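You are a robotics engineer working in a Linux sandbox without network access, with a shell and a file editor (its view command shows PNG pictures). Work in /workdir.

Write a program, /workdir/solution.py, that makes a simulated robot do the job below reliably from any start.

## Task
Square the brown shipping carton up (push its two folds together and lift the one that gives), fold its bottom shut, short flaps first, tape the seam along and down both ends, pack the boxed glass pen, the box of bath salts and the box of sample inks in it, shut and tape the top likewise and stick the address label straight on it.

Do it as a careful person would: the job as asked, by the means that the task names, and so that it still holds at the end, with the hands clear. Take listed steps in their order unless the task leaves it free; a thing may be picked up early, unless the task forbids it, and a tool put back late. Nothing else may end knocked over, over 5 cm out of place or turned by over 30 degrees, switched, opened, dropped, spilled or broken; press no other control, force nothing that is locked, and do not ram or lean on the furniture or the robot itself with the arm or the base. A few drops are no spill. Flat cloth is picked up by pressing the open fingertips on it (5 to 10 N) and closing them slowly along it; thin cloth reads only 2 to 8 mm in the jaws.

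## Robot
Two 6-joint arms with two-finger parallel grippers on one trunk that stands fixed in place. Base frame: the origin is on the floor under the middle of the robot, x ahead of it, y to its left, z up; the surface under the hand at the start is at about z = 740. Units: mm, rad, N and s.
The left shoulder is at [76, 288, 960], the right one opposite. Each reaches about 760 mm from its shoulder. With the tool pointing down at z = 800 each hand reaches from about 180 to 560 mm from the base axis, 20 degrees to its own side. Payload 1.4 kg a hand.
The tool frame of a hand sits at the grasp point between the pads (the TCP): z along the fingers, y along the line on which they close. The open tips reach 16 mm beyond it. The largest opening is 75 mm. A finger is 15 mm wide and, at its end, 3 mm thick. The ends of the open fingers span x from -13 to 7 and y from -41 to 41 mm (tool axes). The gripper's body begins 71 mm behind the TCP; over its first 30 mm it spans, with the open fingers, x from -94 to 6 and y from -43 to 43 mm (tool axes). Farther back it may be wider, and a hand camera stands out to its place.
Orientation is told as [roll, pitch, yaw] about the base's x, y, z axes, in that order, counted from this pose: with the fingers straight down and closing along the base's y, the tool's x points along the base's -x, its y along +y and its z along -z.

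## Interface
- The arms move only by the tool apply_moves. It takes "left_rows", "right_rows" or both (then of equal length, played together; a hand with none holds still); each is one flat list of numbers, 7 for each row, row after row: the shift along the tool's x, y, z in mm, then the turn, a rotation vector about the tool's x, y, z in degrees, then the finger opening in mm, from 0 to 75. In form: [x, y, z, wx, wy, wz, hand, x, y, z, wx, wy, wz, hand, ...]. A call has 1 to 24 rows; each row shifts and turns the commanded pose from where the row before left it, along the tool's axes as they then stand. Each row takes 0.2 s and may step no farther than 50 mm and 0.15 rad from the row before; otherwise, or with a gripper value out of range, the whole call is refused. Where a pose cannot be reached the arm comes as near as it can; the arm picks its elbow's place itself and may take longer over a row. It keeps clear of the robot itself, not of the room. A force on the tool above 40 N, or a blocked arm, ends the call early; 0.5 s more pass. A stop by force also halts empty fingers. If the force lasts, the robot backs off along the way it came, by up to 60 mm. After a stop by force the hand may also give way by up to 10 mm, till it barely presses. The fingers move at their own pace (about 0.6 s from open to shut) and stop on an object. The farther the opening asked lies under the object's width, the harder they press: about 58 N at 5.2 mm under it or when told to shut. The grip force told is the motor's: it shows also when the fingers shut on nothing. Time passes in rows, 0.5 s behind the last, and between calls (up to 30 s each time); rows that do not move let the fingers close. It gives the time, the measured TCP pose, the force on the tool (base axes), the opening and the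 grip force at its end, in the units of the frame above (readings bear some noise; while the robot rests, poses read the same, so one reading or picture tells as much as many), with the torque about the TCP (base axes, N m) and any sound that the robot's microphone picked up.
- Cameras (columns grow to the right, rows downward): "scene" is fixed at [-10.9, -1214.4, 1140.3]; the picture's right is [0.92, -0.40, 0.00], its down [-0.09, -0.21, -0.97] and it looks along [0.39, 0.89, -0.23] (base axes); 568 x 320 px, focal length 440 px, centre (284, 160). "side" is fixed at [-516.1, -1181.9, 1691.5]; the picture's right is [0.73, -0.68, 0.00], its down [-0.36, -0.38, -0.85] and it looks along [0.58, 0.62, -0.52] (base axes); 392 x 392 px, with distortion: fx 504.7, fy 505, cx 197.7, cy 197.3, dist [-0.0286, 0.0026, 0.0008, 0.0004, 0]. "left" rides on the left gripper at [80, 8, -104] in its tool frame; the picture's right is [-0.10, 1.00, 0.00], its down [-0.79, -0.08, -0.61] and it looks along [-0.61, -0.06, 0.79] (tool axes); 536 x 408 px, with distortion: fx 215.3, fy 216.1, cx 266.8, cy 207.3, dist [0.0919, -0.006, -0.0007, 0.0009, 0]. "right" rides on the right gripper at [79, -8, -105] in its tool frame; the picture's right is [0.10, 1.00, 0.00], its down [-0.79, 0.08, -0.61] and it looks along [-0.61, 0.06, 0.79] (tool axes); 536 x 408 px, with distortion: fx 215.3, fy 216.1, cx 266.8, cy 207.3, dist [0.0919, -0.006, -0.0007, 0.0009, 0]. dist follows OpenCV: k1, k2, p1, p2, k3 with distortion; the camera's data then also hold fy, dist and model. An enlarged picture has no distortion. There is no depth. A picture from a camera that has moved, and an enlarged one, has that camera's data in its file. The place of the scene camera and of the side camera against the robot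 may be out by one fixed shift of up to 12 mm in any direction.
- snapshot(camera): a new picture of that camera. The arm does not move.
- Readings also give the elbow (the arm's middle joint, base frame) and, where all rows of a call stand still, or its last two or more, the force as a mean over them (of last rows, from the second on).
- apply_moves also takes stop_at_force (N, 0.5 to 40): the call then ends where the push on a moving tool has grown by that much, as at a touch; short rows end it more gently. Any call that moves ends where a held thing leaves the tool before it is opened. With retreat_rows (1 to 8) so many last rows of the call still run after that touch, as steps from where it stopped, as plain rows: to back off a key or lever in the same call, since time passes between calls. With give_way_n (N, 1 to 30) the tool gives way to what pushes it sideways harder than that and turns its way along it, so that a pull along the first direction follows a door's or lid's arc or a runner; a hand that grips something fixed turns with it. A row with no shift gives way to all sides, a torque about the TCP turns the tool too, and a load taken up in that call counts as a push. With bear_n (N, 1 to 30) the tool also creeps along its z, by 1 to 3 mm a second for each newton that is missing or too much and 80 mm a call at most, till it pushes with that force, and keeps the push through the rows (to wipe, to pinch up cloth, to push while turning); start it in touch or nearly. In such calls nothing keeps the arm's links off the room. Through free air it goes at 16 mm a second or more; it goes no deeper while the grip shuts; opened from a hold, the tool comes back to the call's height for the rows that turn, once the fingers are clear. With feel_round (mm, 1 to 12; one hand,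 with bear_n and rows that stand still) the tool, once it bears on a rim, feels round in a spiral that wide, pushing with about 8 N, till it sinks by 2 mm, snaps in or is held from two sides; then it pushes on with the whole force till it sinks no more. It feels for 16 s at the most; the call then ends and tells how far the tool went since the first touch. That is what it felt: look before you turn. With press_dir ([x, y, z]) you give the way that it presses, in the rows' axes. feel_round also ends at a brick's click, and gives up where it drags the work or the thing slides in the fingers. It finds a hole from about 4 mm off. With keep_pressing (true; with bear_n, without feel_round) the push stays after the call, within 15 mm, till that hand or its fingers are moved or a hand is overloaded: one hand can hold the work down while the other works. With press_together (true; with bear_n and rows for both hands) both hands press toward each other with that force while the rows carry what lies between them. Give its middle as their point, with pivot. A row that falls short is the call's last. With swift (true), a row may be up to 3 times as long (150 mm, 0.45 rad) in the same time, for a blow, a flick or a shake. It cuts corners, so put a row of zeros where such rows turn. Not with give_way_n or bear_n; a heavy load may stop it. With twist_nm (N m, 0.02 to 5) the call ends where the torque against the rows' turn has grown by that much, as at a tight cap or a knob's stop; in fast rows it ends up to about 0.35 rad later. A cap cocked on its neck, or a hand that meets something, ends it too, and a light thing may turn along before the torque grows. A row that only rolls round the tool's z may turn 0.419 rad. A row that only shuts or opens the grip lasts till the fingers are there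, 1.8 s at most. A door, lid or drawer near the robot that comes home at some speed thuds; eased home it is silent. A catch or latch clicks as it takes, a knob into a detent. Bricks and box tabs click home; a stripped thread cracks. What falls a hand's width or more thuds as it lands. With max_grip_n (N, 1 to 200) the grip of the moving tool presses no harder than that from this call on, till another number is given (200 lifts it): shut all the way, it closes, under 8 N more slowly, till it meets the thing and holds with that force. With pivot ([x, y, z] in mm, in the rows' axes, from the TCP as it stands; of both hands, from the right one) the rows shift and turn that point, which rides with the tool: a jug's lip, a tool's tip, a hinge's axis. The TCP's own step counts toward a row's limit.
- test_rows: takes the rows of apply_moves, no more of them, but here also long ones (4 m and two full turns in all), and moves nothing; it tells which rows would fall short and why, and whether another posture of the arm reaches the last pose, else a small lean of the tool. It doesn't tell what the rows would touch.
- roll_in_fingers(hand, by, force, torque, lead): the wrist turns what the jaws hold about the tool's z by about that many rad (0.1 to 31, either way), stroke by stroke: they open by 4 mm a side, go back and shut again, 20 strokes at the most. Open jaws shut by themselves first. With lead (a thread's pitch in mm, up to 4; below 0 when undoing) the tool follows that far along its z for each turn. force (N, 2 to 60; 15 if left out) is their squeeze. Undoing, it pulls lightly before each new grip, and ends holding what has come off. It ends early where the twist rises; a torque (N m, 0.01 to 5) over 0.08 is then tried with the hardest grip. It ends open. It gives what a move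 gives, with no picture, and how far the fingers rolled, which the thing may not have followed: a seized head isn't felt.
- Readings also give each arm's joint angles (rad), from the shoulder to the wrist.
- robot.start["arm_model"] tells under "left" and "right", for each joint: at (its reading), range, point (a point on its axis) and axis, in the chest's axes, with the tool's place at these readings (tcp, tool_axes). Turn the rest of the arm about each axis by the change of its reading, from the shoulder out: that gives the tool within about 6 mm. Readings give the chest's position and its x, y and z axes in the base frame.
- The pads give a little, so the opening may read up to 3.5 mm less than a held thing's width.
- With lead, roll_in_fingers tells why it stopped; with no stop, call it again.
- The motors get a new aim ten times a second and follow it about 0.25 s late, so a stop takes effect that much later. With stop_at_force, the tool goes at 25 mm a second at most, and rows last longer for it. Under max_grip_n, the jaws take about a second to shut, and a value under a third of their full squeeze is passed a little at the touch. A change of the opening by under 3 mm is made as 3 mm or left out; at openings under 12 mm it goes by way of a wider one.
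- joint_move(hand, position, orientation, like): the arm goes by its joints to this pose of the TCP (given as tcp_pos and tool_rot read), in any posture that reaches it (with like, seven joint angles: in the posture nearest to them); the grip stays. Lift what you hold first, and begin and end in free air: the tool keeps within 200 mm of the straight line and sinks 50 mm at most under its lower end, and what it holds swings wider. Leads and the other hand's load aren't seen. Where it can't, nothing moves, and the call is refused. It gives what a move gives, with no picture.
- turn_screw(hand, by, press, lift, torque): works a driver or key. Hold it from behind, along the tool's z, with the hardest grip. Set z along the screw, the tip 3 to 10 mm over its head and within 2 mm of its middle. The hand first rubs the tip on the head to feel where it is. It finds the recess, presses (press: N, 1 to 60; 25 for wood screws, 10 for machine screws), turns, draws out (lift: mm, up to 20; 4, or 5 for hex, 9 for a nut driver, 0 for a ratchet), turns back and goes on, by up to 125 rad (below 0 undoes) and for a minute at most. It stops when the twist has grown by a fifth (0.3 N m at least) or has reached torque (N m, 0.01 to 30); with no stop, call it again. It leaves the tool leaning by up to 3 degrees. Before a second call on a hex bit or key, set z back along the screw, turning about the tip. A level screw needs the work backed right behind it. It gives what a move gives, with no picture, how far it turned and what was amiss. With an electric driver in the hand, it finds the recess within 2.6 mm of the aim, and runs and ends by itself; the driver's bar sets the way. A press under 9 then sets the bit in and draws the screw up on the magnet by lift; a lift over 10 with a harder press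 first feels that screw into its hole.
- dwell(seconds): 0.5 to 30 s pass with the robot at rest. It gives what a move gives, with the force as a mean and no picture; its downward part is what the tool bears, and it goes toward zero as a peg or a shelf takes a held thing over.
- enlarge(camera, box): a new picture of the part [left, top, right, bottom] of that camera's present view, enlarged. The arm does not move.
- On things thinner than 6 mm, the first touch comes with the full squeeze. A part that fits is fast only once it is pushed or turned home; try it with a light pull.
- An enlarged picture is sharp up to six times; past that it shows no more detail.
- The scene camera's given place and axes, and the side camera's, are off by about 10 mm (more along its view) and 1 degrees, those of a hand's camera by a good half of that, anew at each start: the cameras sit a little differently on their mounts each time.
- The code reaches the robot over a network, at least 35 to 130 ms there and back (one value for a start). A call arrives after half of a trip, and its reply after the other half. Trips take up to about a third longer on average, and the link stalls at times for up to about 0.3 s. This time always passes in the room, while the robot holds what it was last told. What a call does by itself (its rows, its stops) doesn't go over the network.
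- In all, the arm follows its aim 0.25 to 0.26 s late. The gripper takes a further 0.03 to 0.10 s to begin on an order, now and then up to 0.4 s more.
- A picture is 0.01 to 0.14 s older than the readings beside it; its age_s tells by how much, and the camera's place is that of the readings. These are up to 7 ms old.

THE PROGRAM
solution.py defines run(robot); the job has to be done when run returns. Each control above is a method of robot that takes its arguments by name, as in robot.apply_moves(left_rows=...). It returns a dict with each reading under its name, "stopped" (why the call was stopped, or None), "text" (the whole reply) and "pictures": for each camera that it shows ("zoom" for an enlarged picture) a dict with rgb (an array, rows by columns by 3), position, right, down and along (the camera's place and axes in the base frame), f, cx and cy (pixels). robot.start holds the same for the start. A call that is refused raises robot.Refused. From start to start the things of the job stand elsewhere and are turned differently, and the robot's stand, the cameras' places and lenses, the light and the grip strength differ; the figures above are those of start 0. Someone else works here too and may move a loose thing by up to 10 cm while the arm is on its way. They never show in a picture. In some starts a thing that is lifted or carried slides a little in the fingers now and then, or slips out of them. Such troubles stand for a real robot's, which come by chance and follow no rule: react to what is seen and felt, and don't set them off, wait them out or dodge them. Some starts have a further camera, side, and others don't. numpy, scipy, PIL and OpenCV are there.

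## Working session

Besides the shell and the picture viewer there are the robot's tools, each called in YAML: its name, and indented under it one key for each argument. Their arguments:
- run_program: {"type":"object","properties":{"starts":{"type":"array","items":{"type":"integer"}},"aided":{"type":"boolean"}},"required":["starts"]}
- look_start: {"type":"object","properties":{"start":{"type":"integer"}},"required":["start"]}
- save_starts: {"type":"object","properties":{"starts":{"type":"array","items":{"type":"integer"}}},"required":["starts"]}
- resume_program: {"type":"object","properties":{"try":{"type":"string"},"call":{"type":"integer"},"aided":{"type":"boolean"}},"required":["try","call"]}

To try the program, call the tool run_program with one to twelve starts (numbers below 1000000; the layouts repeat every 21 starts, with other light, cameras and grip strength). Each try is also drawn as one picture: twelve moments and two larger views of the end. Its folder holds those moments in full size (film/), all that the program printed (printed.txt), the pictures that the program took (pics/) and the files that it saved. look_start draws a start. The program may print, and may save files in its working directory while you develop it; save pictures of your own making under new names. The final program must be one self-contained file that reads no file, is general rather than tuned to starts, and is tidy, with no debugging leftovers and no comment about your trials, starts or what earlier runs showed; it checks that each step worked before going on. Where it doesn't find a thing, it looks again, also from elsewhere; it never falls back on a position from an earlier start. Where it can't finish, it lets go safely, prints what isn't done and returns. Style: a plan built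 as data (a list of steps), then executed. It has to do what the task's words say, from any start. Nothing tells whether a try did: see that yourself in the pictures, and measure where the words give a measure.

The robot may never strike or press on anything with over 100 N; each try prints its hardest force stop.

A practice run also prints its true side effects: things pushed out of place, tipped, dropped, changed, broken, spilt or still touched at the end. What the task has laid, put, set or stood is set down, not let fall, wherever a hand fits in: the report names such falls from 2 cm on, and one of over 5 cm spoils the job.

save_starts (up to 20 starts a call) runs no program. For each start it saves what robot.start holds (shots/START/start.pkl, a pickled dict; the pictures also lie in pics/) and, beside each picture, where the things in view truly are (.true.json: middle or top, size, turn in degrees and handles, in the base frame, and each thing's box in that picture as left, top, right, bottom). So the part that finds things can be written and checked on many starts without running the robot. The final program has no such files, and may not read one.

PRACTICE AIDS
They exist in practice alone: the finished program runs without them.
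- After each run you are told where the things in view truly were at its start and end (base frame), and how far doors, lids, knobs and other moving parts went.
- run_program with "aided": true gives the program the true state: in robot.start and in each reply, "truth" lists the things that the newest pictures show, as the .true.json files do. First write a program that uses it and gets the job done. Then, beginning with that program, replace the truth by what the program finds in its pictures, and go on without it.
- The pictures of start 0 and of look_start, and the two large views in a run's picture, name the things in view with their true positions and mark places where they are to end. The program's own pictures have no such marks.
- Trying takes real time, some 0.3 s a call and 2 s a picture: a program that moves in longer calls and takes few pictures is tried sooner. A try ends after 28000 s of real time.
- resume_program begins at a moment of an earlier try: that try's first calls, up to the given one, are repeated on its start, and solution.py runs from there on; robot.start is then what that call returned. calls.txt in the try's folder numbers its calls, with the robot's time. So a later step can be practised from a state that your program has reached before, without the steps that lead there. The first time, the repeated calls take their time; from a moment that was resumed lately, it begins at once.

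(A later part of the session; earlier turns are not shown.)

View /tmp/m.png

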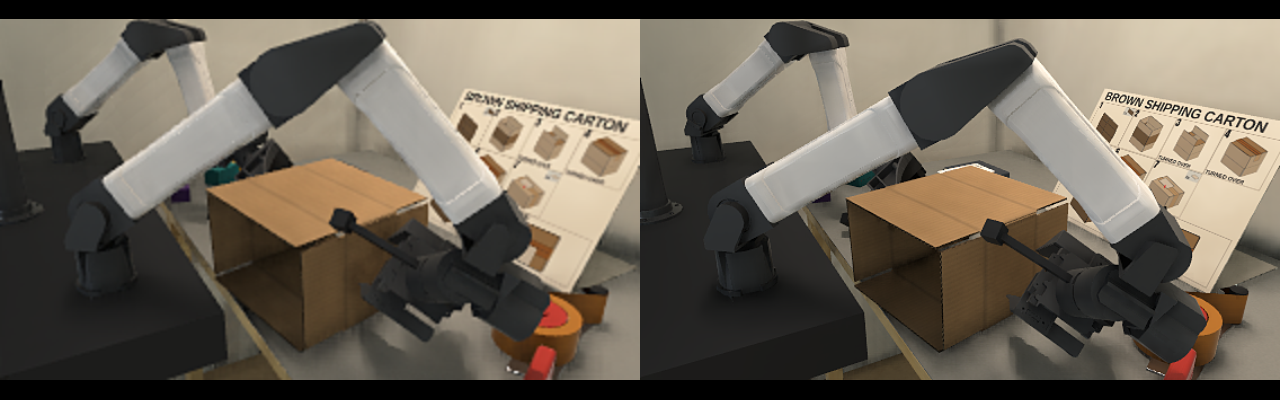

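```bash
cd /workdir && ls -la && wc -l src/*.py dev/*.py exp/*.py tools/*.py && cat build.sh
```

```text
total 124
drwxr-xr-x 10 agent agent  4096 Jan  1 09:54 .
drwxr-xr-x 22 root  root   4096 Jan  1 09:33 ..
-rwxr-xr-x  1 agent agent   432 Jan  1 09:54 build.sh
drwxr-xr-x  2 agent agent  4096 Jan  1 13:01 dev
drwxr-xr-x  2 agent agent  4096 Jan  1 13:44 exp
drwxr-xr-x  2 agent agent  4096 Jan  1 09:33 pics
drwxr-xr-x 22 agent agent  4096 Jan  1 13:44 runs
drwxr-xr-x 22 agent agent  4096 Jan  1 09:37 shots
-rw-r--r--  1 agent agent 72688 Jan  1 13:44 solution.py
drwxr-xr-x  2 agent agent  4096 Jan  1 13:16 src
drwxr-xr-x  3 agent agent  4096 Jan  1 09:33 start0
drwxr-xr-x  2 agent agent  4096 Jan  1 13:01 tools
   183 src/arm.py
   158 src/calib.py
    97 src/cam.py
    53 src/carton.py
    76 src/fit.py
   112 src/handling.py
   211 src/kin.py
   280 src/rig.py
    96 dev/harness.py
    34 exp/base0.py
    86 exp/base1.py
    37 exp/common.py
    24 exp/e1.py
    20 exp/e10.py
    22 exp/e2.py
     8 exp/e3.py
     8 exp/e4.py
    15 exp/e5.py
     7 exp/e6.py
    25 exp/e7.py
     9 exp/e8.py
    12 exp/e9.py
    31 exp/h.py
    34 exp/man.py
    32 exp/sq.py
    60 tools/calib1.py
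    32 tools/calib2.py
    21 tools/dry.py
    47 tools/finger.py
    13 tools/lib.py
    25 tools/maps.py
    12 tools/mont.py
    15 tools/stiff.py
     9 tools/truths.py
  1904 total
#!/bin/bash
# build.sh [extra files...]: sources + harness + extras -> solution.py ; no extras = final program
cd /workdir
python3 - "$@" <<'P'
import sys
parts=[open('src/'+f).read().strip('\n') for f in open('src/ORDER').read().split()]
if len(sys.argv)>1: parts+=[open(f).read().strip('\n') for f in ['dev/harness.py']+sys.argv[1:]]
s='\n\n\n'.join(parts)+'\n'
compile(s,'solution.py','exec'); open('solution.py','w').write(s)
P
```

```bash
cd /workdir && cat src/kin.py src/arm.py
```

```text
from collections import namedtuple
from functools import cached_property

import cv2
import numpy as np
from scipy.ndimage import gaussian_filter1d, map_coordinates
from scipy.spatial.transform import Rotation

# ----------------------------------------------------------------------------------------------------------------------
# Geometry
# ----------------------------------------------------------------------------------------------------------------------

TABLE = 740.0
DOWN = np.diag([-1.0, 1.0, -1.0])
X, Y, Z = np.eye(3)


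class Trouble(Exception):
    """A step cannot be done, or did not work."""


def unit(v):
    v = np.asarray(v, float)
    return v / np.linalg.norm(v)


def skew(w):
    return np.array([[0, -w[2], w[1]], [w[2], 0, -w[0]], [-w[1], w[0], 0]])


def expm(w):
    angle = np.sqrt(w @ w)
    if angle < 1e-12:
        return np.eye(3)
    k = skew(w / angle)
    return np.eye(3) + np.sin(angle) * k + (1 - np.cos(angle)) * (k @ k)


def logm(r):
    w = np.array([r[2, 1] - r[1, 2], r[0, 2] - r[2, 0], r[1, 0] - r[0, 1]]) / 2
    sine, cosine = np.sqrt(w @ w), (r[0, 0] + r[1, 1] + r[2, 2] - 1) / 2
    if cosine < -0.99:
        return Rotation.from_matrix(r).as_rotvec()
    return w * (np.arctan2(sine, cosine) / sine if sine > 1e-9 else 1.0)


def rot(axis, degrees):
    return expm(unit(axis) * np.radians(degrees))


def spun(axis, angles):
    """Rotations about one axis by many angles in rad."""
    k, angles = skew(axis), np.asarray(angles)[..., None, None]
    return np.eye(3) + np.sin(angles) * k + (1 - np.cos(angles)) * (k @ k)


def angle_about(axis, a, b):
    """The angle in rad that turns a toward b about an axis."""
    return np.arctan2(np.cross(a, b) @ axis, (a * b).sum(axis=-1) - (a @ axis) * (b @ axis))


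def pose(p=(0, 0, 0), r=np.eye(3)):
    t = np.eye(4)
    t[:3, :3], t[:3, 3] = r, p
    return t


def poses_of(places, turns):
    """Many poses at once."""
    t = np.zeros(np.broadcast_shapes(np.shape(places)[:-1], np.shape(turns)[:-2]) + (4, 4))
    t[..., :3, :3], t[..., :3, 3], t[..., 3, 3] = turns, places, 1
    return t


def inv(t):
    return pose(-t[:3, :3].T @ t[:3, 3], t[:3, :3].T)


def apply(t, points):
    return np.asarray(points, float) @ t[:3, :3].T + t[:3, 3]


def axes(z, x):
    """The rotation whose z axis is z and whose x axis is as near to x as it can be."""
    z = unit(z)
    x = unit(np.asarray(x, float) - z * np.dot(x, z))
    return np.column_stack([x, np.cross(z, x), z])


def twist(v):
    """The pose for three shifts in mm and a rotation vector in degrees."""
    return pose(v[:3], expm(np.radians(v[3:6])))


def turn(point, axis, degrees):
    """The motion about an axis through a point."""
    r = rot(axis, degrees)
    return pose(np.asarray(point, float) - r @ point, r)


def shifted(t, by):
    return pose(t[:3, 3] + by, t[:3, :3])


def flat(x, y, yaw, z=TABLE):
    return pose([x, y, z], rot(Z, yaw))


def heading(v):
    return np.degrees(np.arctan2(v[1], v[0]))


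def wrap(degrees, period=360):
    return (degrees + period / 2) % period - period / 2


def blend(a, b, s):
    return pose(a[:3, 3] + s * (b[:3, 3] - a[:3, 3]), a[:3, :3] @ expm(s * logm(a[:3, :3].T @ b[:3, :3])))


def gap(a, b):
    """Distance in mm and angle in degrees between two poses."""
    return np.linalg.norm(a[:3, 3] - b[:3, 3]), np.degrees(np.linalg.norm(logm(a[:3, :3].T @ b[:3, :3])))


def line(poses, step=25.0, degrees=6.0):
    """Poses in small steps along the straight lines through the given ones, without the first."""
    result = []
    for a, b in zip(poses, poses[1:]):
        distance, angle = gap(a, b)
        n = int(max(1, np.ceil(distance / step), np.ceil(angle / degrees)))
        result += [blend(a, b, (k + 1) / n) for k in range(n)]
    return result


class Box:
    """A box about the origin of a frame."""

    def __init__(self, frame, low, high):
        low, high = np.array(low, float), np.array(high, float)
        self.frame, self.half = frame @ pose((low + high) / 2), (high - low) / 2

    def distance(self, points):
        d = np.abs((points - self.frame[:3, 3]) @ self.frame[:3, :3]) - self.half
        return np.sqrt((np.maximum(d, 0) ** 2).sum(axis=-1)) + np.minimum(d.max(axis=-1), 0)

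    def balls(self, radius):
        """Balls that fill the box, as rows of x, y, z and radius."""
        radius = min(radius, max(self.half.min(), 8.0))
        spans = [np.linspace(-1, 1, int(np.ceil(h / radius))) * (h - radius) if h > radius else [0.0] for h in self.half]
        centres = np.stack(np.meshgrid(*spans), axis=-1).reshape(-1, 3)
        return np.column_stack([apply(self.frame, centres), np.full(len(centres), radius * 1.15)])


def moved(t, balls):
    return np.column_stack([apply(t, balls[:, :3]), balls[:, 3]])


class Chain:
    """The kinematics of a six-joint arm, in the base frame."""

    def __init__(self, q0, points, spins, tool, low, high):
        self.q0, self.points, self.spins, self.tool, self.low, self.high = q0, points, spins, tool, low, high
        self.k1 = np.array([skew(a) for a in spins])
        self.k2 = self.k1 @ self.k1

    def motions(self, qs):
        """For rows of joint angles, how each link has moved from the model's posture."""
        d = (np.atleast_2d(qs) - self.q0)[..., None, None]
        r = np.eye(3) + np.sin(d) * self.k1 + (1 - np.cos(d)) * self.k2
        t = np.zeros(r.shape[:2] + (4, 4))
        t[..., :3, :3], t[..., 3, 3] = r, 1
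        t[..., :3, 3] = self.points - (r @ self.points[..., None])[..., 0]
        for j in range(1, 6):
            t[:, j] = t[:, j - 1] @ t[:, j]
        return t

    def forward(self, q):
        return self.motions(q)[0, 5] @ self.tool

    def jacobians(self, qs):
        links = self.motions(qs)
        tools = links[:, 5] @ self.tool
        x, y, z = np.moveaxis((links[..., :3, :3] @ self.spins[..., None])[..., 0], -1, 0)
        reach = tools[:, None, :3, 3] - (links[..., :3, :3] @ self.points[..., None])[..., 0] - links[..., :3, 3]
        u, v, w = np.moveaxis(reach, -1, 0)
        return tools, np.stack([y * w - z * v, z * u - x * w, x * v - y * u, x, y, z], axis=1)

    def inverse(self, goals):
        """The joint angles for many poses, and how far they keep from their limits (below 0: out of reach)."""
        p, s = self.points, self.spins
        motion = np.reshape(goals, (-1, 4, 4)) @ inv(self.tool)
        wrist = p[5] + s[5] * np.dot(p[4] - p[5], s[5])
        place = motion[:, :3, :3] @ wrist + motion[:, :3, 3] - p[0]
        swing = angle_about(s[0], wrist - p[0], place)
        back = spun(s[0], -swing)
        place, spin = (back @ place[..., None])[..., 0] + p[0], back @ motion[:, :3, :3]
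        way, hand = spin @ s[5], np.sign(np.cross(s[4], s[5]) @ s[1])
        bend = np.arcsin(np.clip(hand * way @ s[1], -1, 1)) - np.arcsin(hand * s[5] @ s[1])
        pitch = angle_about(s[1], s[5], way)
        roll = angle_about(s[5], s[4], spun(s[4], -bend) @ spun(s[1], -pitch) @ spin @ s[4])
        span = place - spun(s[1], pitch) @ (wrist - p[3]) - p[1]
        upper, lower = p[2] - p[1], p[3] - p[2]
        cosine = ((span ** 2).sum(axis=1) - upper @ upper - lower @ lower) / 2 / np.sqrt((upper @ upper) * (lower @ lower))
        crook = angle_about(s[1], upper, lower)
        elbow = np.sign(crook) * np.arccos(np.clip(cosine, -1, 1)) - crook
        lift = angle_about(s[1], upper + spun(s[1], elbow) @ lower, span)
        qs = self.q0 + np.column_stack([swing, lift, elbow * np.sign(s[2] @ s[1]),
                                        (pitch - lift - elbow) * np.sign(s[3] @ s[1]), bend, roll])
        qs = wrap(qs, 2 * np.pi)
        return qs, np.minimum(qs - self.low, self.high - qs).min(axis=1)
# ----------------------------------------------------------------------------------------------------------------------
# The arms
# ----------------------------------------------------------------------------------------------------------------------

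HANDS = ("left", "right")
JOINTS = [0, 1, 3, 4, 5, 6]
STIFFNESS = np.array([80.0, 80, 80, 10, 10, 10])                  # N m per rad
FRICTION = np.radians([0.18, 0.65, 0.4, 0.25, 0.45, 0.35])        # how far a moving joint trails its aim
PLAY = np.radians([0.11, 0.045, 0.05, 0.04, 0.03, 0.07])          # how far a link trails its motor
SAG = np.radians([0, 0.045, 0, 0.3, 0.3, 0.3])                    # rad per N m
LINK_MASSES = np.array([1.4, 1.0, 0.45, 0.4, 0.9])
ERROR_SPREAD = np.r_[[2.0] * 6, 5, 5, 4, 0.4, 0.4, 0.7, 0.7, 0.7, 0.3, 0.3, 0.3]   # joints, base, camera mount
FINGER = np.array([[-37.7, 0, -30], [-25.4, 0, -10], [-12.3, 0, 8], [-4, 0, 16], [6.2, 0.9, 16], [6.6, 2.7, 8],
                   [6, 6.7, -12], [6.6, 11, -24], [6.6, 16.1, -36], [5.9, 22, -48]])
FINGER_BASES = (np.array([[6.1, 22.6, -56], [6, 24.2, -70], [-25, 24.4, -70]]),
                np.array([[7.9, 22.8, -56], [6.4, 24, -62], [-25, 24, -62]]))
FINGER_BALLS = np.array([[3, 1.5, 12, 4], [-3, 1.5, 12, 4], [1, 2.5, 3, 5], [-10, 2.5, 3, 5], [0, 4, -10, 6],
                         [-18, 4, -10, 6], [-2, 7, -26, 8], [-26, 6, -26, 8], [-6, 11, -42, 12], [-36, 10, -44, 12],
                         [-6, 12, -60, 12], [-32, 12, -60, 12], [-58, 12, -60, 12], [-82, 12, -62, 12]])
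PALM_BALLS = np.array([[x, y, -86, 18] for x in (-78, -44, -10) for y in (-27, 0, 27)]
                      + [[-44, 0, -120, 36], [20, 0, -112, 9], [45, 0, -110, 9], [84, 0, -108, 22]])
TIP = np.array([1.0, 0, 16])
TIP_CORNERS = np.vstack([FINGER[2:6], FINGER[4:6] * [1, -1, 1]]) - TIP


def read_pose(reply, name):
    return pose(reply[name + "_tcp_pos"], Rotation.from_euler("xyz", reply[name + "_tool_rot"]).as_matrix() @ DOWN)


class Arm:
    """One arm. Its angles are those of its links; the motors read them with the errors found by calibration."""

    def __init__(self, name, start):
        self.name, self.side = name, 1 if name == "left" else -1
        model, chest = start["arm_model"][name], pose(start["chest position"], np.array(start["chest axes"]).T)
        tool = np.array(model["tool_axes"])
        low, high = np.array(model["range"])[JOINTS].T
        self.motors = Chain(np.array(model["at"])[JOINTS], apply(chest, np.array(model["point"])[JOINTS]),
                            np.array([chest[:3, :3] @ unit(model["axis"][j]) for j in JOINTS]),
                            chest @ pose(model["tcp"], axes(tool[2], tool[0])), low, high)
        self.mount = pose([79.2, 7.7 * self.side, -104.5], axes([-0.61, -0.06 * self.side, 0.79], [-0.1 * self.side, 1, 0]))
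        self.lens, self.grey = Picture(start["pictures"][name]), np.array([128.0, 126, 116])
        self.grip = 75.0
        self.carry()
        self.way, self.lead, self.push = np.zeros(6), np.zeros(6), np.zeros(6)
        self.errors = np.zeros(len(ERROR_SPREAD))
        self.read(start)
        self.calibrate(self.errors)
        self.resume()

    def read(self, reply):
        self.reading = read_pose(reply, self.name)
        self.angles = np.array(reply[self.name + "_joint angles"])[JOINTS]
        self.force = np.array(reply[self.name + "_contact_force"])
        self.width = reply[self.name + "_grip_width"]

    def carry(self, balls=(), weight=0.0, middle=(0, 0, 0)):
        """Tells what the hand holds: the balls that fill it, its weight and the middle of its mass, in the tool's frame."""
        self.held, self.weight, self.middle = np.reshape(balls, (-1, 4)), weight, np.array(middle, float)

    def resume(self):
        """Takes the place where the arm stands as its aim."""
        self.sent, self.goal = self.reading, self.q
        self.way, self.lead, self.push, self.thrust = np.zeros(6), np.zeros(6), np.zeros(6), np.zeros(3)

    def base(self, errors):
        foot = pose(self.motors.points[0])
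        return foot @ twist(np.r_[errors[6:11], 0]) @ inv(foot)

    def calibrate(self, errors):
        if hasattr(self, "goal"):
            self.goal = self.goal + np.radians(errors[:6] - self.errors[:6])
        self.errors, m, base = errors, self.motors, self.base(errors)
        offset, margin = np.radians(errors[:6]), np.array([0.1, 0.1, 0.08, 0.05, 0.05, 0.06])
        self.chain = Chain(m.q0, apply(base, m.points), m.spins @ base[:3, :3].T, base @ m.tool,
                           np.maximum(m.low + offset + margin, [-9, -9, 0.5, -9, -9, -9]), m.high + offset - margin)
        self.camera = self.mount @ twist(errors[11:])
        p = self.chain.points
        crook = p[2] + 60 * unit(unit(p[2] - p[1]) + np.cross(unit(p[3] - p[2]), self.chain.spins[2]))
        links = [(1, p[1] + s * (p[2] - p[1]), 42) for s in (0, 0.25, 0.5, 0.75, 1)]
        links += [(2, crook + s * (p[3] - crook), 38) for s in np.linspace(0, 1, 6)]
        links += [(3, (p[3] + p[4]) / 2, 36), (3, p[4], 36), (4, p[5] + 30 * unit(p[3] - p[5]), 36)]
        self.link_of = np.array([j for j, _, _ in links])
        self.link_balls = np.array([[*centre, radius] for _, centre, radius in links])

    def sag(self, q):
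        """How far gravity bends each joint beyond its motor."""
        m = self.motors
        links = m.motions(q)[0]
        p = (links[:, :3, :3] @ m.points[..., None])[..., 0] + links[:, :3, 3]
        spins = (links[:, :3, :3] @ m.spins[..., None])[..., 0]
        middles = np.vstack([(p[1:4] + p[2:5]) / 2, p[5], apply(links[5] @ m.tool, [[-30, 0, -90], self.middle])])
        masses = np.triu(np.ones((6, 6)), -1) * np.r_[LINK_MASSES, self.weight / 9.81]
        moment = masses @ middles - masses.sum(axis=1, keepdims=True) * p
        return SAG * 9.81e-3 * (moment[:, 0] * spins[:, 1] - moment[:, 1] * spins[:, 0])

    @property
    def bent(self):
        """The links' angles, but for the calibrated offsets."""
        return self.angles + self.sag(self.angles) - PLAY * self.way

    @property
    def q(self):
        return self.bent + np.radians(self.errors[:6])

    @property
    def tool(self):
        return self.chain.forward(self.q)

    @property
    def target(self):
        return self.chain.forward(self.goal)

    def aim(self, q):
        """The pose to command so that the links come to these angles."""
        motor = q - np.radians(self.errors[:6])
        motor = motor - self.sag(motor) + (FRICTION + PLAY) * self.way + self.lead + self.push
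        motor = motor + self.bend_for(q, self.weight * Z, self.middle)
        return self.motors.forward(np.clip(motor, self.motors.low + 0.01, self.motors.high - 0.01))

    def bend_for(self, q, force, at=TIP):
        """How far the joints' aims must lie ahead for a point of the tool to push with this force."""
        tool, jac = (a[0] for a in self.chain.jacobians(q))
        return jac.T @ np.r_[force, np.cross(tool[:3, :3] @ at, force)] * 1e-3 / STIFFNESS

    def hand_balls(self, grip=None):
        """The balls that fill the hand, those of the fingertips last."""
        finger = FINGER_BALLS[::-1] + [0, (self.grip if grip is None else grip) / 2, 0, 0]
        return np.vstack([PALM_BALLS, np.stack([finger, finger * [1, -1, 1, 1]], axis=1).reshape(-1, 4)])

    def balls(self, qs, grip=None):
        """Centres and radii of the balls that fill the arm, the hand and what it holds, for rows of angles."""
        links = self.chain.motions(qs)
        hand = moved(self.chain.tool, np.vstack([self.held, self.hand_balls(grip)]))
        frames = links[:, self.link_of]
        arm = (frames[..., :3, :3] @ self.link_balls[:, :3, None])[..., 0] + frames[..., :3, 3]
        tool = hand[:, :3] @ links[:, 5, :3, :3].transpose(0, 2, 1) + links[:, 5, None, :3, 3]
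        return np.concatenate([arm, tool], axis=1), np.r_[self.link_balls[:, 3], hand[:, 3]]

    def finger_outline(self, opening):
        """The outline of both fingers as the hand's camera sees it, in the tool's frame, dark on its right."""
        outlines = []
        for base, side in zip(FINGER_BASES, (self.side, -self.side)):
            points = (np.vstack([FINGER, base]) + [0, opening / 2, 0]) * [1, side, 1]
            outlines.append(points if side > 0 else points[::-1])
        return outlines

    def find_mount(self, picture):
        """Finds where the camera sits on the hand from the outline of the open fingers."""
        outline = apply(inv(self.mount), np.vstack([chain_of(o) for o in self.finger_outline(self.width)]))
        darkness = -np.log(picture.rgb.mean(axis=2) + 15)
        index, part = along(outline, 6)
        way = outline[index, 1] - outline[index, 0]
        points = outline[index, 0] + part[:, None] * way
        normal = (picture.project(points + 0.01 * way) - picture.project(points))[:, ::-1] * [-1, 1]
        normal *= 3 / np.linalg.norm(normal, axis=1, keepdims=True)
        shifts = np.mgrid[-14:14.1:1, -14:14.1:1, -21:21.1:1.5].reshape(3, -1).T
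        pixels = picture.project((points - shifts[:, None]).reshape(-1, 3)).reshape(len(shifts), -1, 2)
        soft = cv2.GaussianBlur(darkness, (0, 0), 1)
        contrast = np.clip(sample(soft, pixels + normal) - sample(soft, pixels - normal), -0.5, 0.5).mean(axis=1)
        x = np.r_[shifts[contrast.argmax()], 0, 0, 0]
        for search, scale in ((4, 0.8), (3, 0.5), (2, 0.3)):
            edges = Edges(picture, darkness, apply(inv(twist(x)), outline), search, 0.05, spacing=3)
            x, _ = solve(lambda x: edges.residuals(apply(inv(twist(x)), outline)), x, [6, 6, 8, 0.35, 0.35, 0.35], scale=scale)
        share = edges.support(apply(inv(twist(x)), outline)).sum() / edges.expected.sum()
        if share > 0.7:
            self.mount = self.mount @ twist(x)
            self.calibrate(self.errors)
        return share > 0.7

    def own_mask(self, picture):
        """The pixels of the hand's camera that show the hand itself."""
        mask = np.zeros((picture.height, picture.width), np.uint8)
        corners = np.array([[x, y, z] for x in (8, -94) for y in (-46, 46) for z in (-60, -104)])
        for points in self.finger_outline(self.width) + [corners]:
            pixels = picture.project(apply(inv(self.camera), points))
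            cv2.fillConvexPoly(mask, cv2.convexHull(pixels.round().astype(np.int32)), 1)
        return cv2.dilate(mask, np.ones((9, 9), np.uint8)) > 0

    def follow(self, poses):
        """Joint angles along a row of poses, or None where the arm cannot follow it."""
        qs, slack = self.chain.inverse(poses)
        return qs if slack.min() > -0.03 and np.abs(np.diff(np.vstack([self.goal, qs]), axis=0)).max() < 0.7 else None
```

```bash
cd /workdir && cat src/rig.py
```

```text
# ----------------------------------------------------------------------------------------------------------------------
# Moving and looking
# ----------------------------------------------------------------------------------------------------------------------

TRUNK = [Box(pose(), [-200, -400, 800], [118, 400, 896]), Box(pose(), [-110, -45, 800], [-10, 45, 1800])]
Way = namedtuple("Way", "poses qs picks cost")


def joint_line(a, b, step=0.04):
    return np.linspace(a, b, 2 + int(np.abs(b - a).max() / step))[1:]


class Rig:
    """Both arms, their cameras and the things that they must keep clear of."""

    def __init__(self, robot):
        self.robot = robot
        self.left, self.right = self.arms = [Arm(name, robot.start) for name in HANDS]
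        self.obstacles = {}
        self.random = np.random.default_rng(0)

    def other(self, arm):
        return self.right if arm is self.left else self.left

    def call(self, name, **arguments):
        reply = getattr(self.robot, name)(**arguments)
        if "left_tcp_pos" in reply:
            for arm in self.arms:
                arm.read(reply)
        return reply

    def look(self, arm, at=None, span=None):
        """A picture of the hand's camera, or one enlarged to so many mm around a point."""
        if at is None:
            picture = Picture(self.call("snapshot", camera=arm.name)["pictures"][arm.name])
        else:
            seen = apply(inv(arm.tool @ arm.camera), at)
            (u, v), half = arm.lens.project(seen)[0], np.clip(arm.lens.focal[0] * span / 2 / seen[2], 34, 200)
            u, v = np.clip(u, 1.3 * half, arm.lens.width - 1.3 * half), np.clip(v, half, arm.lens.height - half)
            box = [int(k) for k in (u - 1.3 * half, v - half, u + 1.3 * half, v + half)]
            picture = Picture(self.call("enlarge", camera=arm.name, box=box)["pictures"]["zoom"])
        return self.placed(arm, picture)

    def placed(self, arm, picture):
        picture.arm, picture.bent, picture.tool = arm, arm.bent, arm.tool
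        picture.frame, picture.own = picture.tool @ arm.camera, arm.own_mask(picture)
        other = self.other(arm)
        centres, radii = other.balls(other.q)
        picture.blockers = np.column_stack([centres[0], radii])
        grey = picture.find_grey()
        picture.grey = arm.grey = arm.grey if grey is None else grey
        return picture

    def play(self, paths, pushes=None, **options):
        """Moves arms through rows of joint angles, together. Tells whether they went all the way."""
        count, pushes = max(len(path) for path in paths.values()), pushes or {}
        rows = {arm: [] for arm in paths}
        for k in range(count):
            aims = {}
            for arm, path in paths.items():
                q = path[min(k, len(path) - 1)]
                arm.way = np.where(np.abs(q - arm.goal) > 1e-3, np.sign(q - arm.goal), arm.way)
                if arm in pushes:
                    arm.push = pushes[arm][min(k, len(pushes[arm]) - 1)]
                arm.goal, aims[arm] = q, arm.aim(q)
            parts = 1 + int(max(max(np.divide(gap(arm.sent, aims[arm]), (49, 8.4))) for arm in paths))
            for arm in paths:
                start = arm.sent
                for part in range(parts):
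                    aim = blend(start, aims[arm], (part + 1) / parts)
                    step, arm.sent = inv(arm.sent) @ aim, aim
                    rows[arm].append([*step[:3, 3], *np.degrees(logm(step[:3, :3])), arm.grip])
        total = len(next(iter(rows.values())))
        for first in range(0, total, 24):
            batch = {arm.name + "_rows": np.ravel(rows[arm][first:first + 24]).tolist() for arm in paths}
            reply = self.call("apply_moves", **batch, **options)
            if reply["stopped"] or "out of reach" in reply["text"]:
                for arm in paths:
                    arm.resume()
                return False
        return True

    def settle(self, *arms, within=1.2, at=TIP, rounds=4):
        """Corrects the aims until the tools have come to where they are wanted."""
        for _ in range(rounds):
            off = [arm for arm in arms if np.linalg.norm(apply(arm.tool, at) - apply(arm.target, at)) > within
                   or gap(arm.tool, arm.target)[1] > 0.7 * within]
            if not off:
                return
            for arm in off:
                error = arm.goal - arm.q
                error[np.abs(error) < 1e-3] = 0
                arm.lead = np.clip(arm.lead + 0.9 * error, -0.35, 0.35)
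                arm.way = np.where(error != 0, np.sign(error), arm.way)
            self.play({arm: [arm.goal] for arm in off})

    def fingers(self, openings, **options):
        for arm, opening in openings.items():
            arm.grip = float(opening)
        return self.play({arm: [arm.goal] * 4 for arm in openings}, **options)

    def straight(self, goals, thrusts=None, step=25.0, degrees=6.0, rows=1, at=TIP, **options):
        """Moves tools together along straight lines, each to a pose or through a list of poses.

        Thrusts are the forces with which the point "at" of a tool shall push when it gets to these poses."""
        point = {arm: pose(at[arm] if isinstance(at, dict) else at) for arm in goals}
        keys = {arm: np.array([arm.target, *np.reshape(poses, (-1, 4, 4))]) @ point[arm] for arm, poses in goals.items()}
        count = len(next(iter(keys.values()))) - 1
        marks = [k + (part + 1) / parts for k in range(count)
                 for parts in [max(rows, *(len(line(poses[k:k + 2], step, degrees)) for poses in keys.values()))]
                 for part in range(parts)]
        paths, pushes = {}, {}
        for arm, poses in keys.items():
            legs = [int(np.ceil(mark)) - 1 for mark in marks]
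            paths[arm] = arm.follow([blend(poses[k], poses[k + 1], mark - k) for k, mark in zip(legs, marks)] @ inv(point[arm]))
            if paths[arm] is None:
                raise Trouble(f"the {arm.name} arm cannot follow its way")
            forces = np.vstack([arm.thrust, np.broadcast_to((thrusts or {}).get(arm, np.zeros(3)), (count, 3))])
            pushes[arm] = [arm.bend_for(q, forces[k] + (mark - k) * (forces[k + 1] - forces[k]), point[arm][:3, 3])
                           for q, k, mark in zip(paths[arm], legs, marks)]
            arm.thrust = forces[-1]
        return self.play(paths, pushes, **options)

    def clearance(self, arm, qs, ignore=(), grip=None, other=None, touched=()):
        """For rows of joint angles, how near the arm and its load come to anything.

        The other arm counts where it stands, or at the given angles; ignore names obstacles, "table" or "arm".
        The touched boxes count as well, but not for the fingertips."""
        centres, radii = arm.balls(qs, grip)
        room = np.full(len(centres), 200.0)
        if "table" not in ignore:
            room = np.minimum(room, (centres[..., 2] - radii - TABLE).min(axis=1))
        for box in TRUNK:
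            room = np.minimum(room, (box.distance(centres[:, 4:]) - radii[4:]).min(axis=1))
        shoulder = np.linalg.norm(centres[:, 14:, None] - centres[:, None, :4], axis=-1) - radii[14:, None] - radii[:4]
        room = np.minimum(room, shoulder.min(axis=(1, 2)))
        for name, boxes in self.obstacles.items():
            if name not in ignore:
                for box in boxes:
                    room = np.minimum(room, (box.distance(centres) - radii).min(axis=1))
        for box in touched:
            apart = box.distance(centres[:, :-8]) - radii[:-8]
            room = np.minimum(room, (apart + np.where(radii[:-8] < 8.5, 8, 0)).min(axis=1))
        if "arm" not in ignore:
            partner = self.other(arm)
            theirs, their_radii = partner.balls(partner.goal if other is None else other)
            squares = ((centres ** 2).sum(-1)[:, :, None] + (theirs ** 2).sum(-1)[:, None]
                       - 2 * centres @ theirs.transpose(0, 2, 1))
            apart = np.sqrt(np.maximum(squares, 0)) - radii[:, None] - their_radii
            room = np.minimum(room, apart.min(axis=(1, 2)) - 8)
        return room

    def plan(self, arm, layers, costs=0.0, links=None, touched=None, others=None, room=5.0, **scene):
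        """Finds the best row of poses, one out of each layer, or None.

        Links tell which choice may follow which; else any that differs little may. For each layer, touched gives
        boxes that only the fingertips may come near, and others the other arm's angles."""
        layers = np.asarray(layers)
        qs, slack = (a.reshape(layers.shape[:2] + a.shape[1:]) for a in arm.chain.inverse(layers))
        price = np.where(slack > 0, costs + 60 * np.maximum(0.3 - slack, 0) ** 2, np.inf)
        alive, totals, parents = [], None, []
        for k in range(len(layers)):
            here = np.flatnonzero(np.isfinite(price[k]))
            if k and len(here):
                steps = np.abs(qs[k, here, None] - qs[k - 1, alive[-1]])
                allowed = steps.max(axis=2) < 0.9
                if links is not None:
                    allowed &= links[np.ix_(here, alive[-1])]
                ways = np.where(allowed, totals + 6 * (steps ** 2).sum(axis=2), np.inf)
                here, ways = here[allowed.any(axis=1)], ways[allowed.any(axis=1)]
            if not len(here):
                return None
            free = self.clearance(arm, qs[k, here], other=None if others is None else others[k],
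                                  touched=touched[k] if touched else (), **scene)
            good = free >= room
            if not good.any():
                return None
            totals = price[k, here[good]] + 0.01 * np.maximum(25 - free[good], 0) ** 2
            if k:
                totals += ways[good].min(axis=1)
                parents.append(ways[good].argmin(axis=1))
            alive.append(here[good])
        picks = [np.argmin(totals)]
        for parent in parents[::-1]:
            picks.insert(0, parent[picks[0]])
        picks = [options[pick] for options, pick in zip(alive, picks)]
        rows = np.arange(len(layers))
        return Way(layers[rows, picks], qs[rows, picks], picks, totals.min())

    def choose(self, arm, ways, costs=0.0, **options):
        """The best of several rows of poses, or None."""
        return self.plan(arm, np.swapaxes(ways, 0, 1), np.divide(costs, len(ways[0])), np.eye(len(ways), dtype=bool), **options)

    def plan_both(self, wishes):
        """Ways for both arms that keep clear of each other, or None. The wishes are the arguments of plan."""
        best = None
        for first, second in (self.arms, self.arms[::-1]):
            one = self.plan(first, **{**wishes[first], "ignore": (*wishes[first].get("ignore", ()), "arm")})
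            if one is None:
                return None
            opening, first.grip = first.grip, wishes[first].get("grip", first.grip)
            two = self.plan(second, **wishes[second], others=one.qs)
            first.grip = opening
            if two is not None and (best is None or one.cost + two.cost < sum(way.cost for way in best.values())):
                best = {first: one, second: two}
        return best

    def route(self, arm, goal, ignore=(), margin=22.0):
        """A way through free air from where the arm stands to these joint angles, or None."""
        start = arm.goal
        ends = np.array([start, goal])
        near_ends = np.minimum(self.clearance(arm, ends, ignore) - 2, margin)
        weight = np.array([1.0, 1, 0.8, 0.5, 0.4, 0.25])

        def free(a, b):
            qs = joint_line(a, b)
            away = np.abs((qs[:, None] - ends) * weight).sum(axis=2)
            return (self.clearance(arm, qs, ignore) >= np.minimum(margin, (near_ends + 40 * away).min(axis=1))).all()

        def grow(tree, towards, reach):
            nodes, parents = tree
            k = np.argmin((((np.array(nodes) - towards) * weight) ** 2).sum(axis=1))
            distance = np.linalg.norm((towards - nodes[k]) * weight)
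            new = nodes[k] + (towards - nodes[k]) * min(1, reach / max(distance, 1e-9))
            if not free(nodes[k], new):
                return None
            nodes.append(new)
            parents.append(k)
            return new

        def branch(tree):
            k, nodes = len(tree[0]) - 1, []
            while k >= 0:
                nodes.append(tree[0][k])
                k = tree[1][k]
            return nodes

        way = [start, goal] if free(start, goal) else None
        trees = [([start], [-1]), ([goal], [-1])]
        for n in range(1500):
            if way:
                break
            towards = blend_angles(start, goal, self.random.random()) + self.random.normal(0, 0.25 + n / 1200, 6) / np.sqrt(weight)
            new = grow(trees[n % 2], np.clip(towards, arm.chain.low, arm.chain.high), self.random.uniform(0.08, 0.5))
            if new is not None and grow(trees[1 - n % 2], new, 9) is not None:
                way = branch(trees[0])[::-1] + branch(trees[1])[1:]
        if not way:
            return None
        if len(way) > 2:
            way = [start] + [q for a, b in zip(way, way[1:]) for q in joint_line(a, b, 0.2)]
            for _ in range(40):
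                i, j = np.sort(self.random.integers(0, len(way), 2))
                if j > i + 1 and free(way[i], way[j]):
                    way = way[:i + 1] + list(joint_line(way[i], way[j], 0.2)) + way[j + 1:]
        return np.array([q for a, b in zip(way, way[1:]) for q in joint_line(a, b, 0.02)])

    def travel(self, arm, goal, ignore=(), pace=1.0):
        """Takes the arm through free air to a pose or to joint angles."""
        if np.ndim(goal) == 2:
            (goal,), (slack,) = arm.chain.inverse(goal)
            if slack < -0.03:
                raise Trouble(f"a pose is out of the {arm.name} arm's reach")
        for _ in range(3):
            way = self.route(arm, goal, ignore)
            if way is None:
                break
            tools = arm.chain.motions(np.vstack([arm.goal, way]))[:, 5] @ arm.chain.tool
            lengths = [max(np.divide(gap(a, b), (38, 6.8))) for a, b in zip(tools, tools[1:])]
            lengths = np.maximum(lengths, np.abs(np.diff(np.vstack([arm.goal, way]), axis=0)).max(axis=1) / 0.16) / pace
            marks = np.r_[0, np.cumsum(lengths)]
            stops = np.linspace(0, marks[-1], 2 + int(marks[-1]))[1:]
            rows = np.column_stack([np.interp(stops, marks, column) for column in np.vstack([arm.goal, way]).T])
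            arm.push, arm.thrust = np.zeros(6), np.zeros(3)
            if self.play({arm: rows}):
                return
        raise Trouble(f"the {arm.name} arm finds no free way")


def blend_angles(a, b, s):
    return a + s * (b - a)
```

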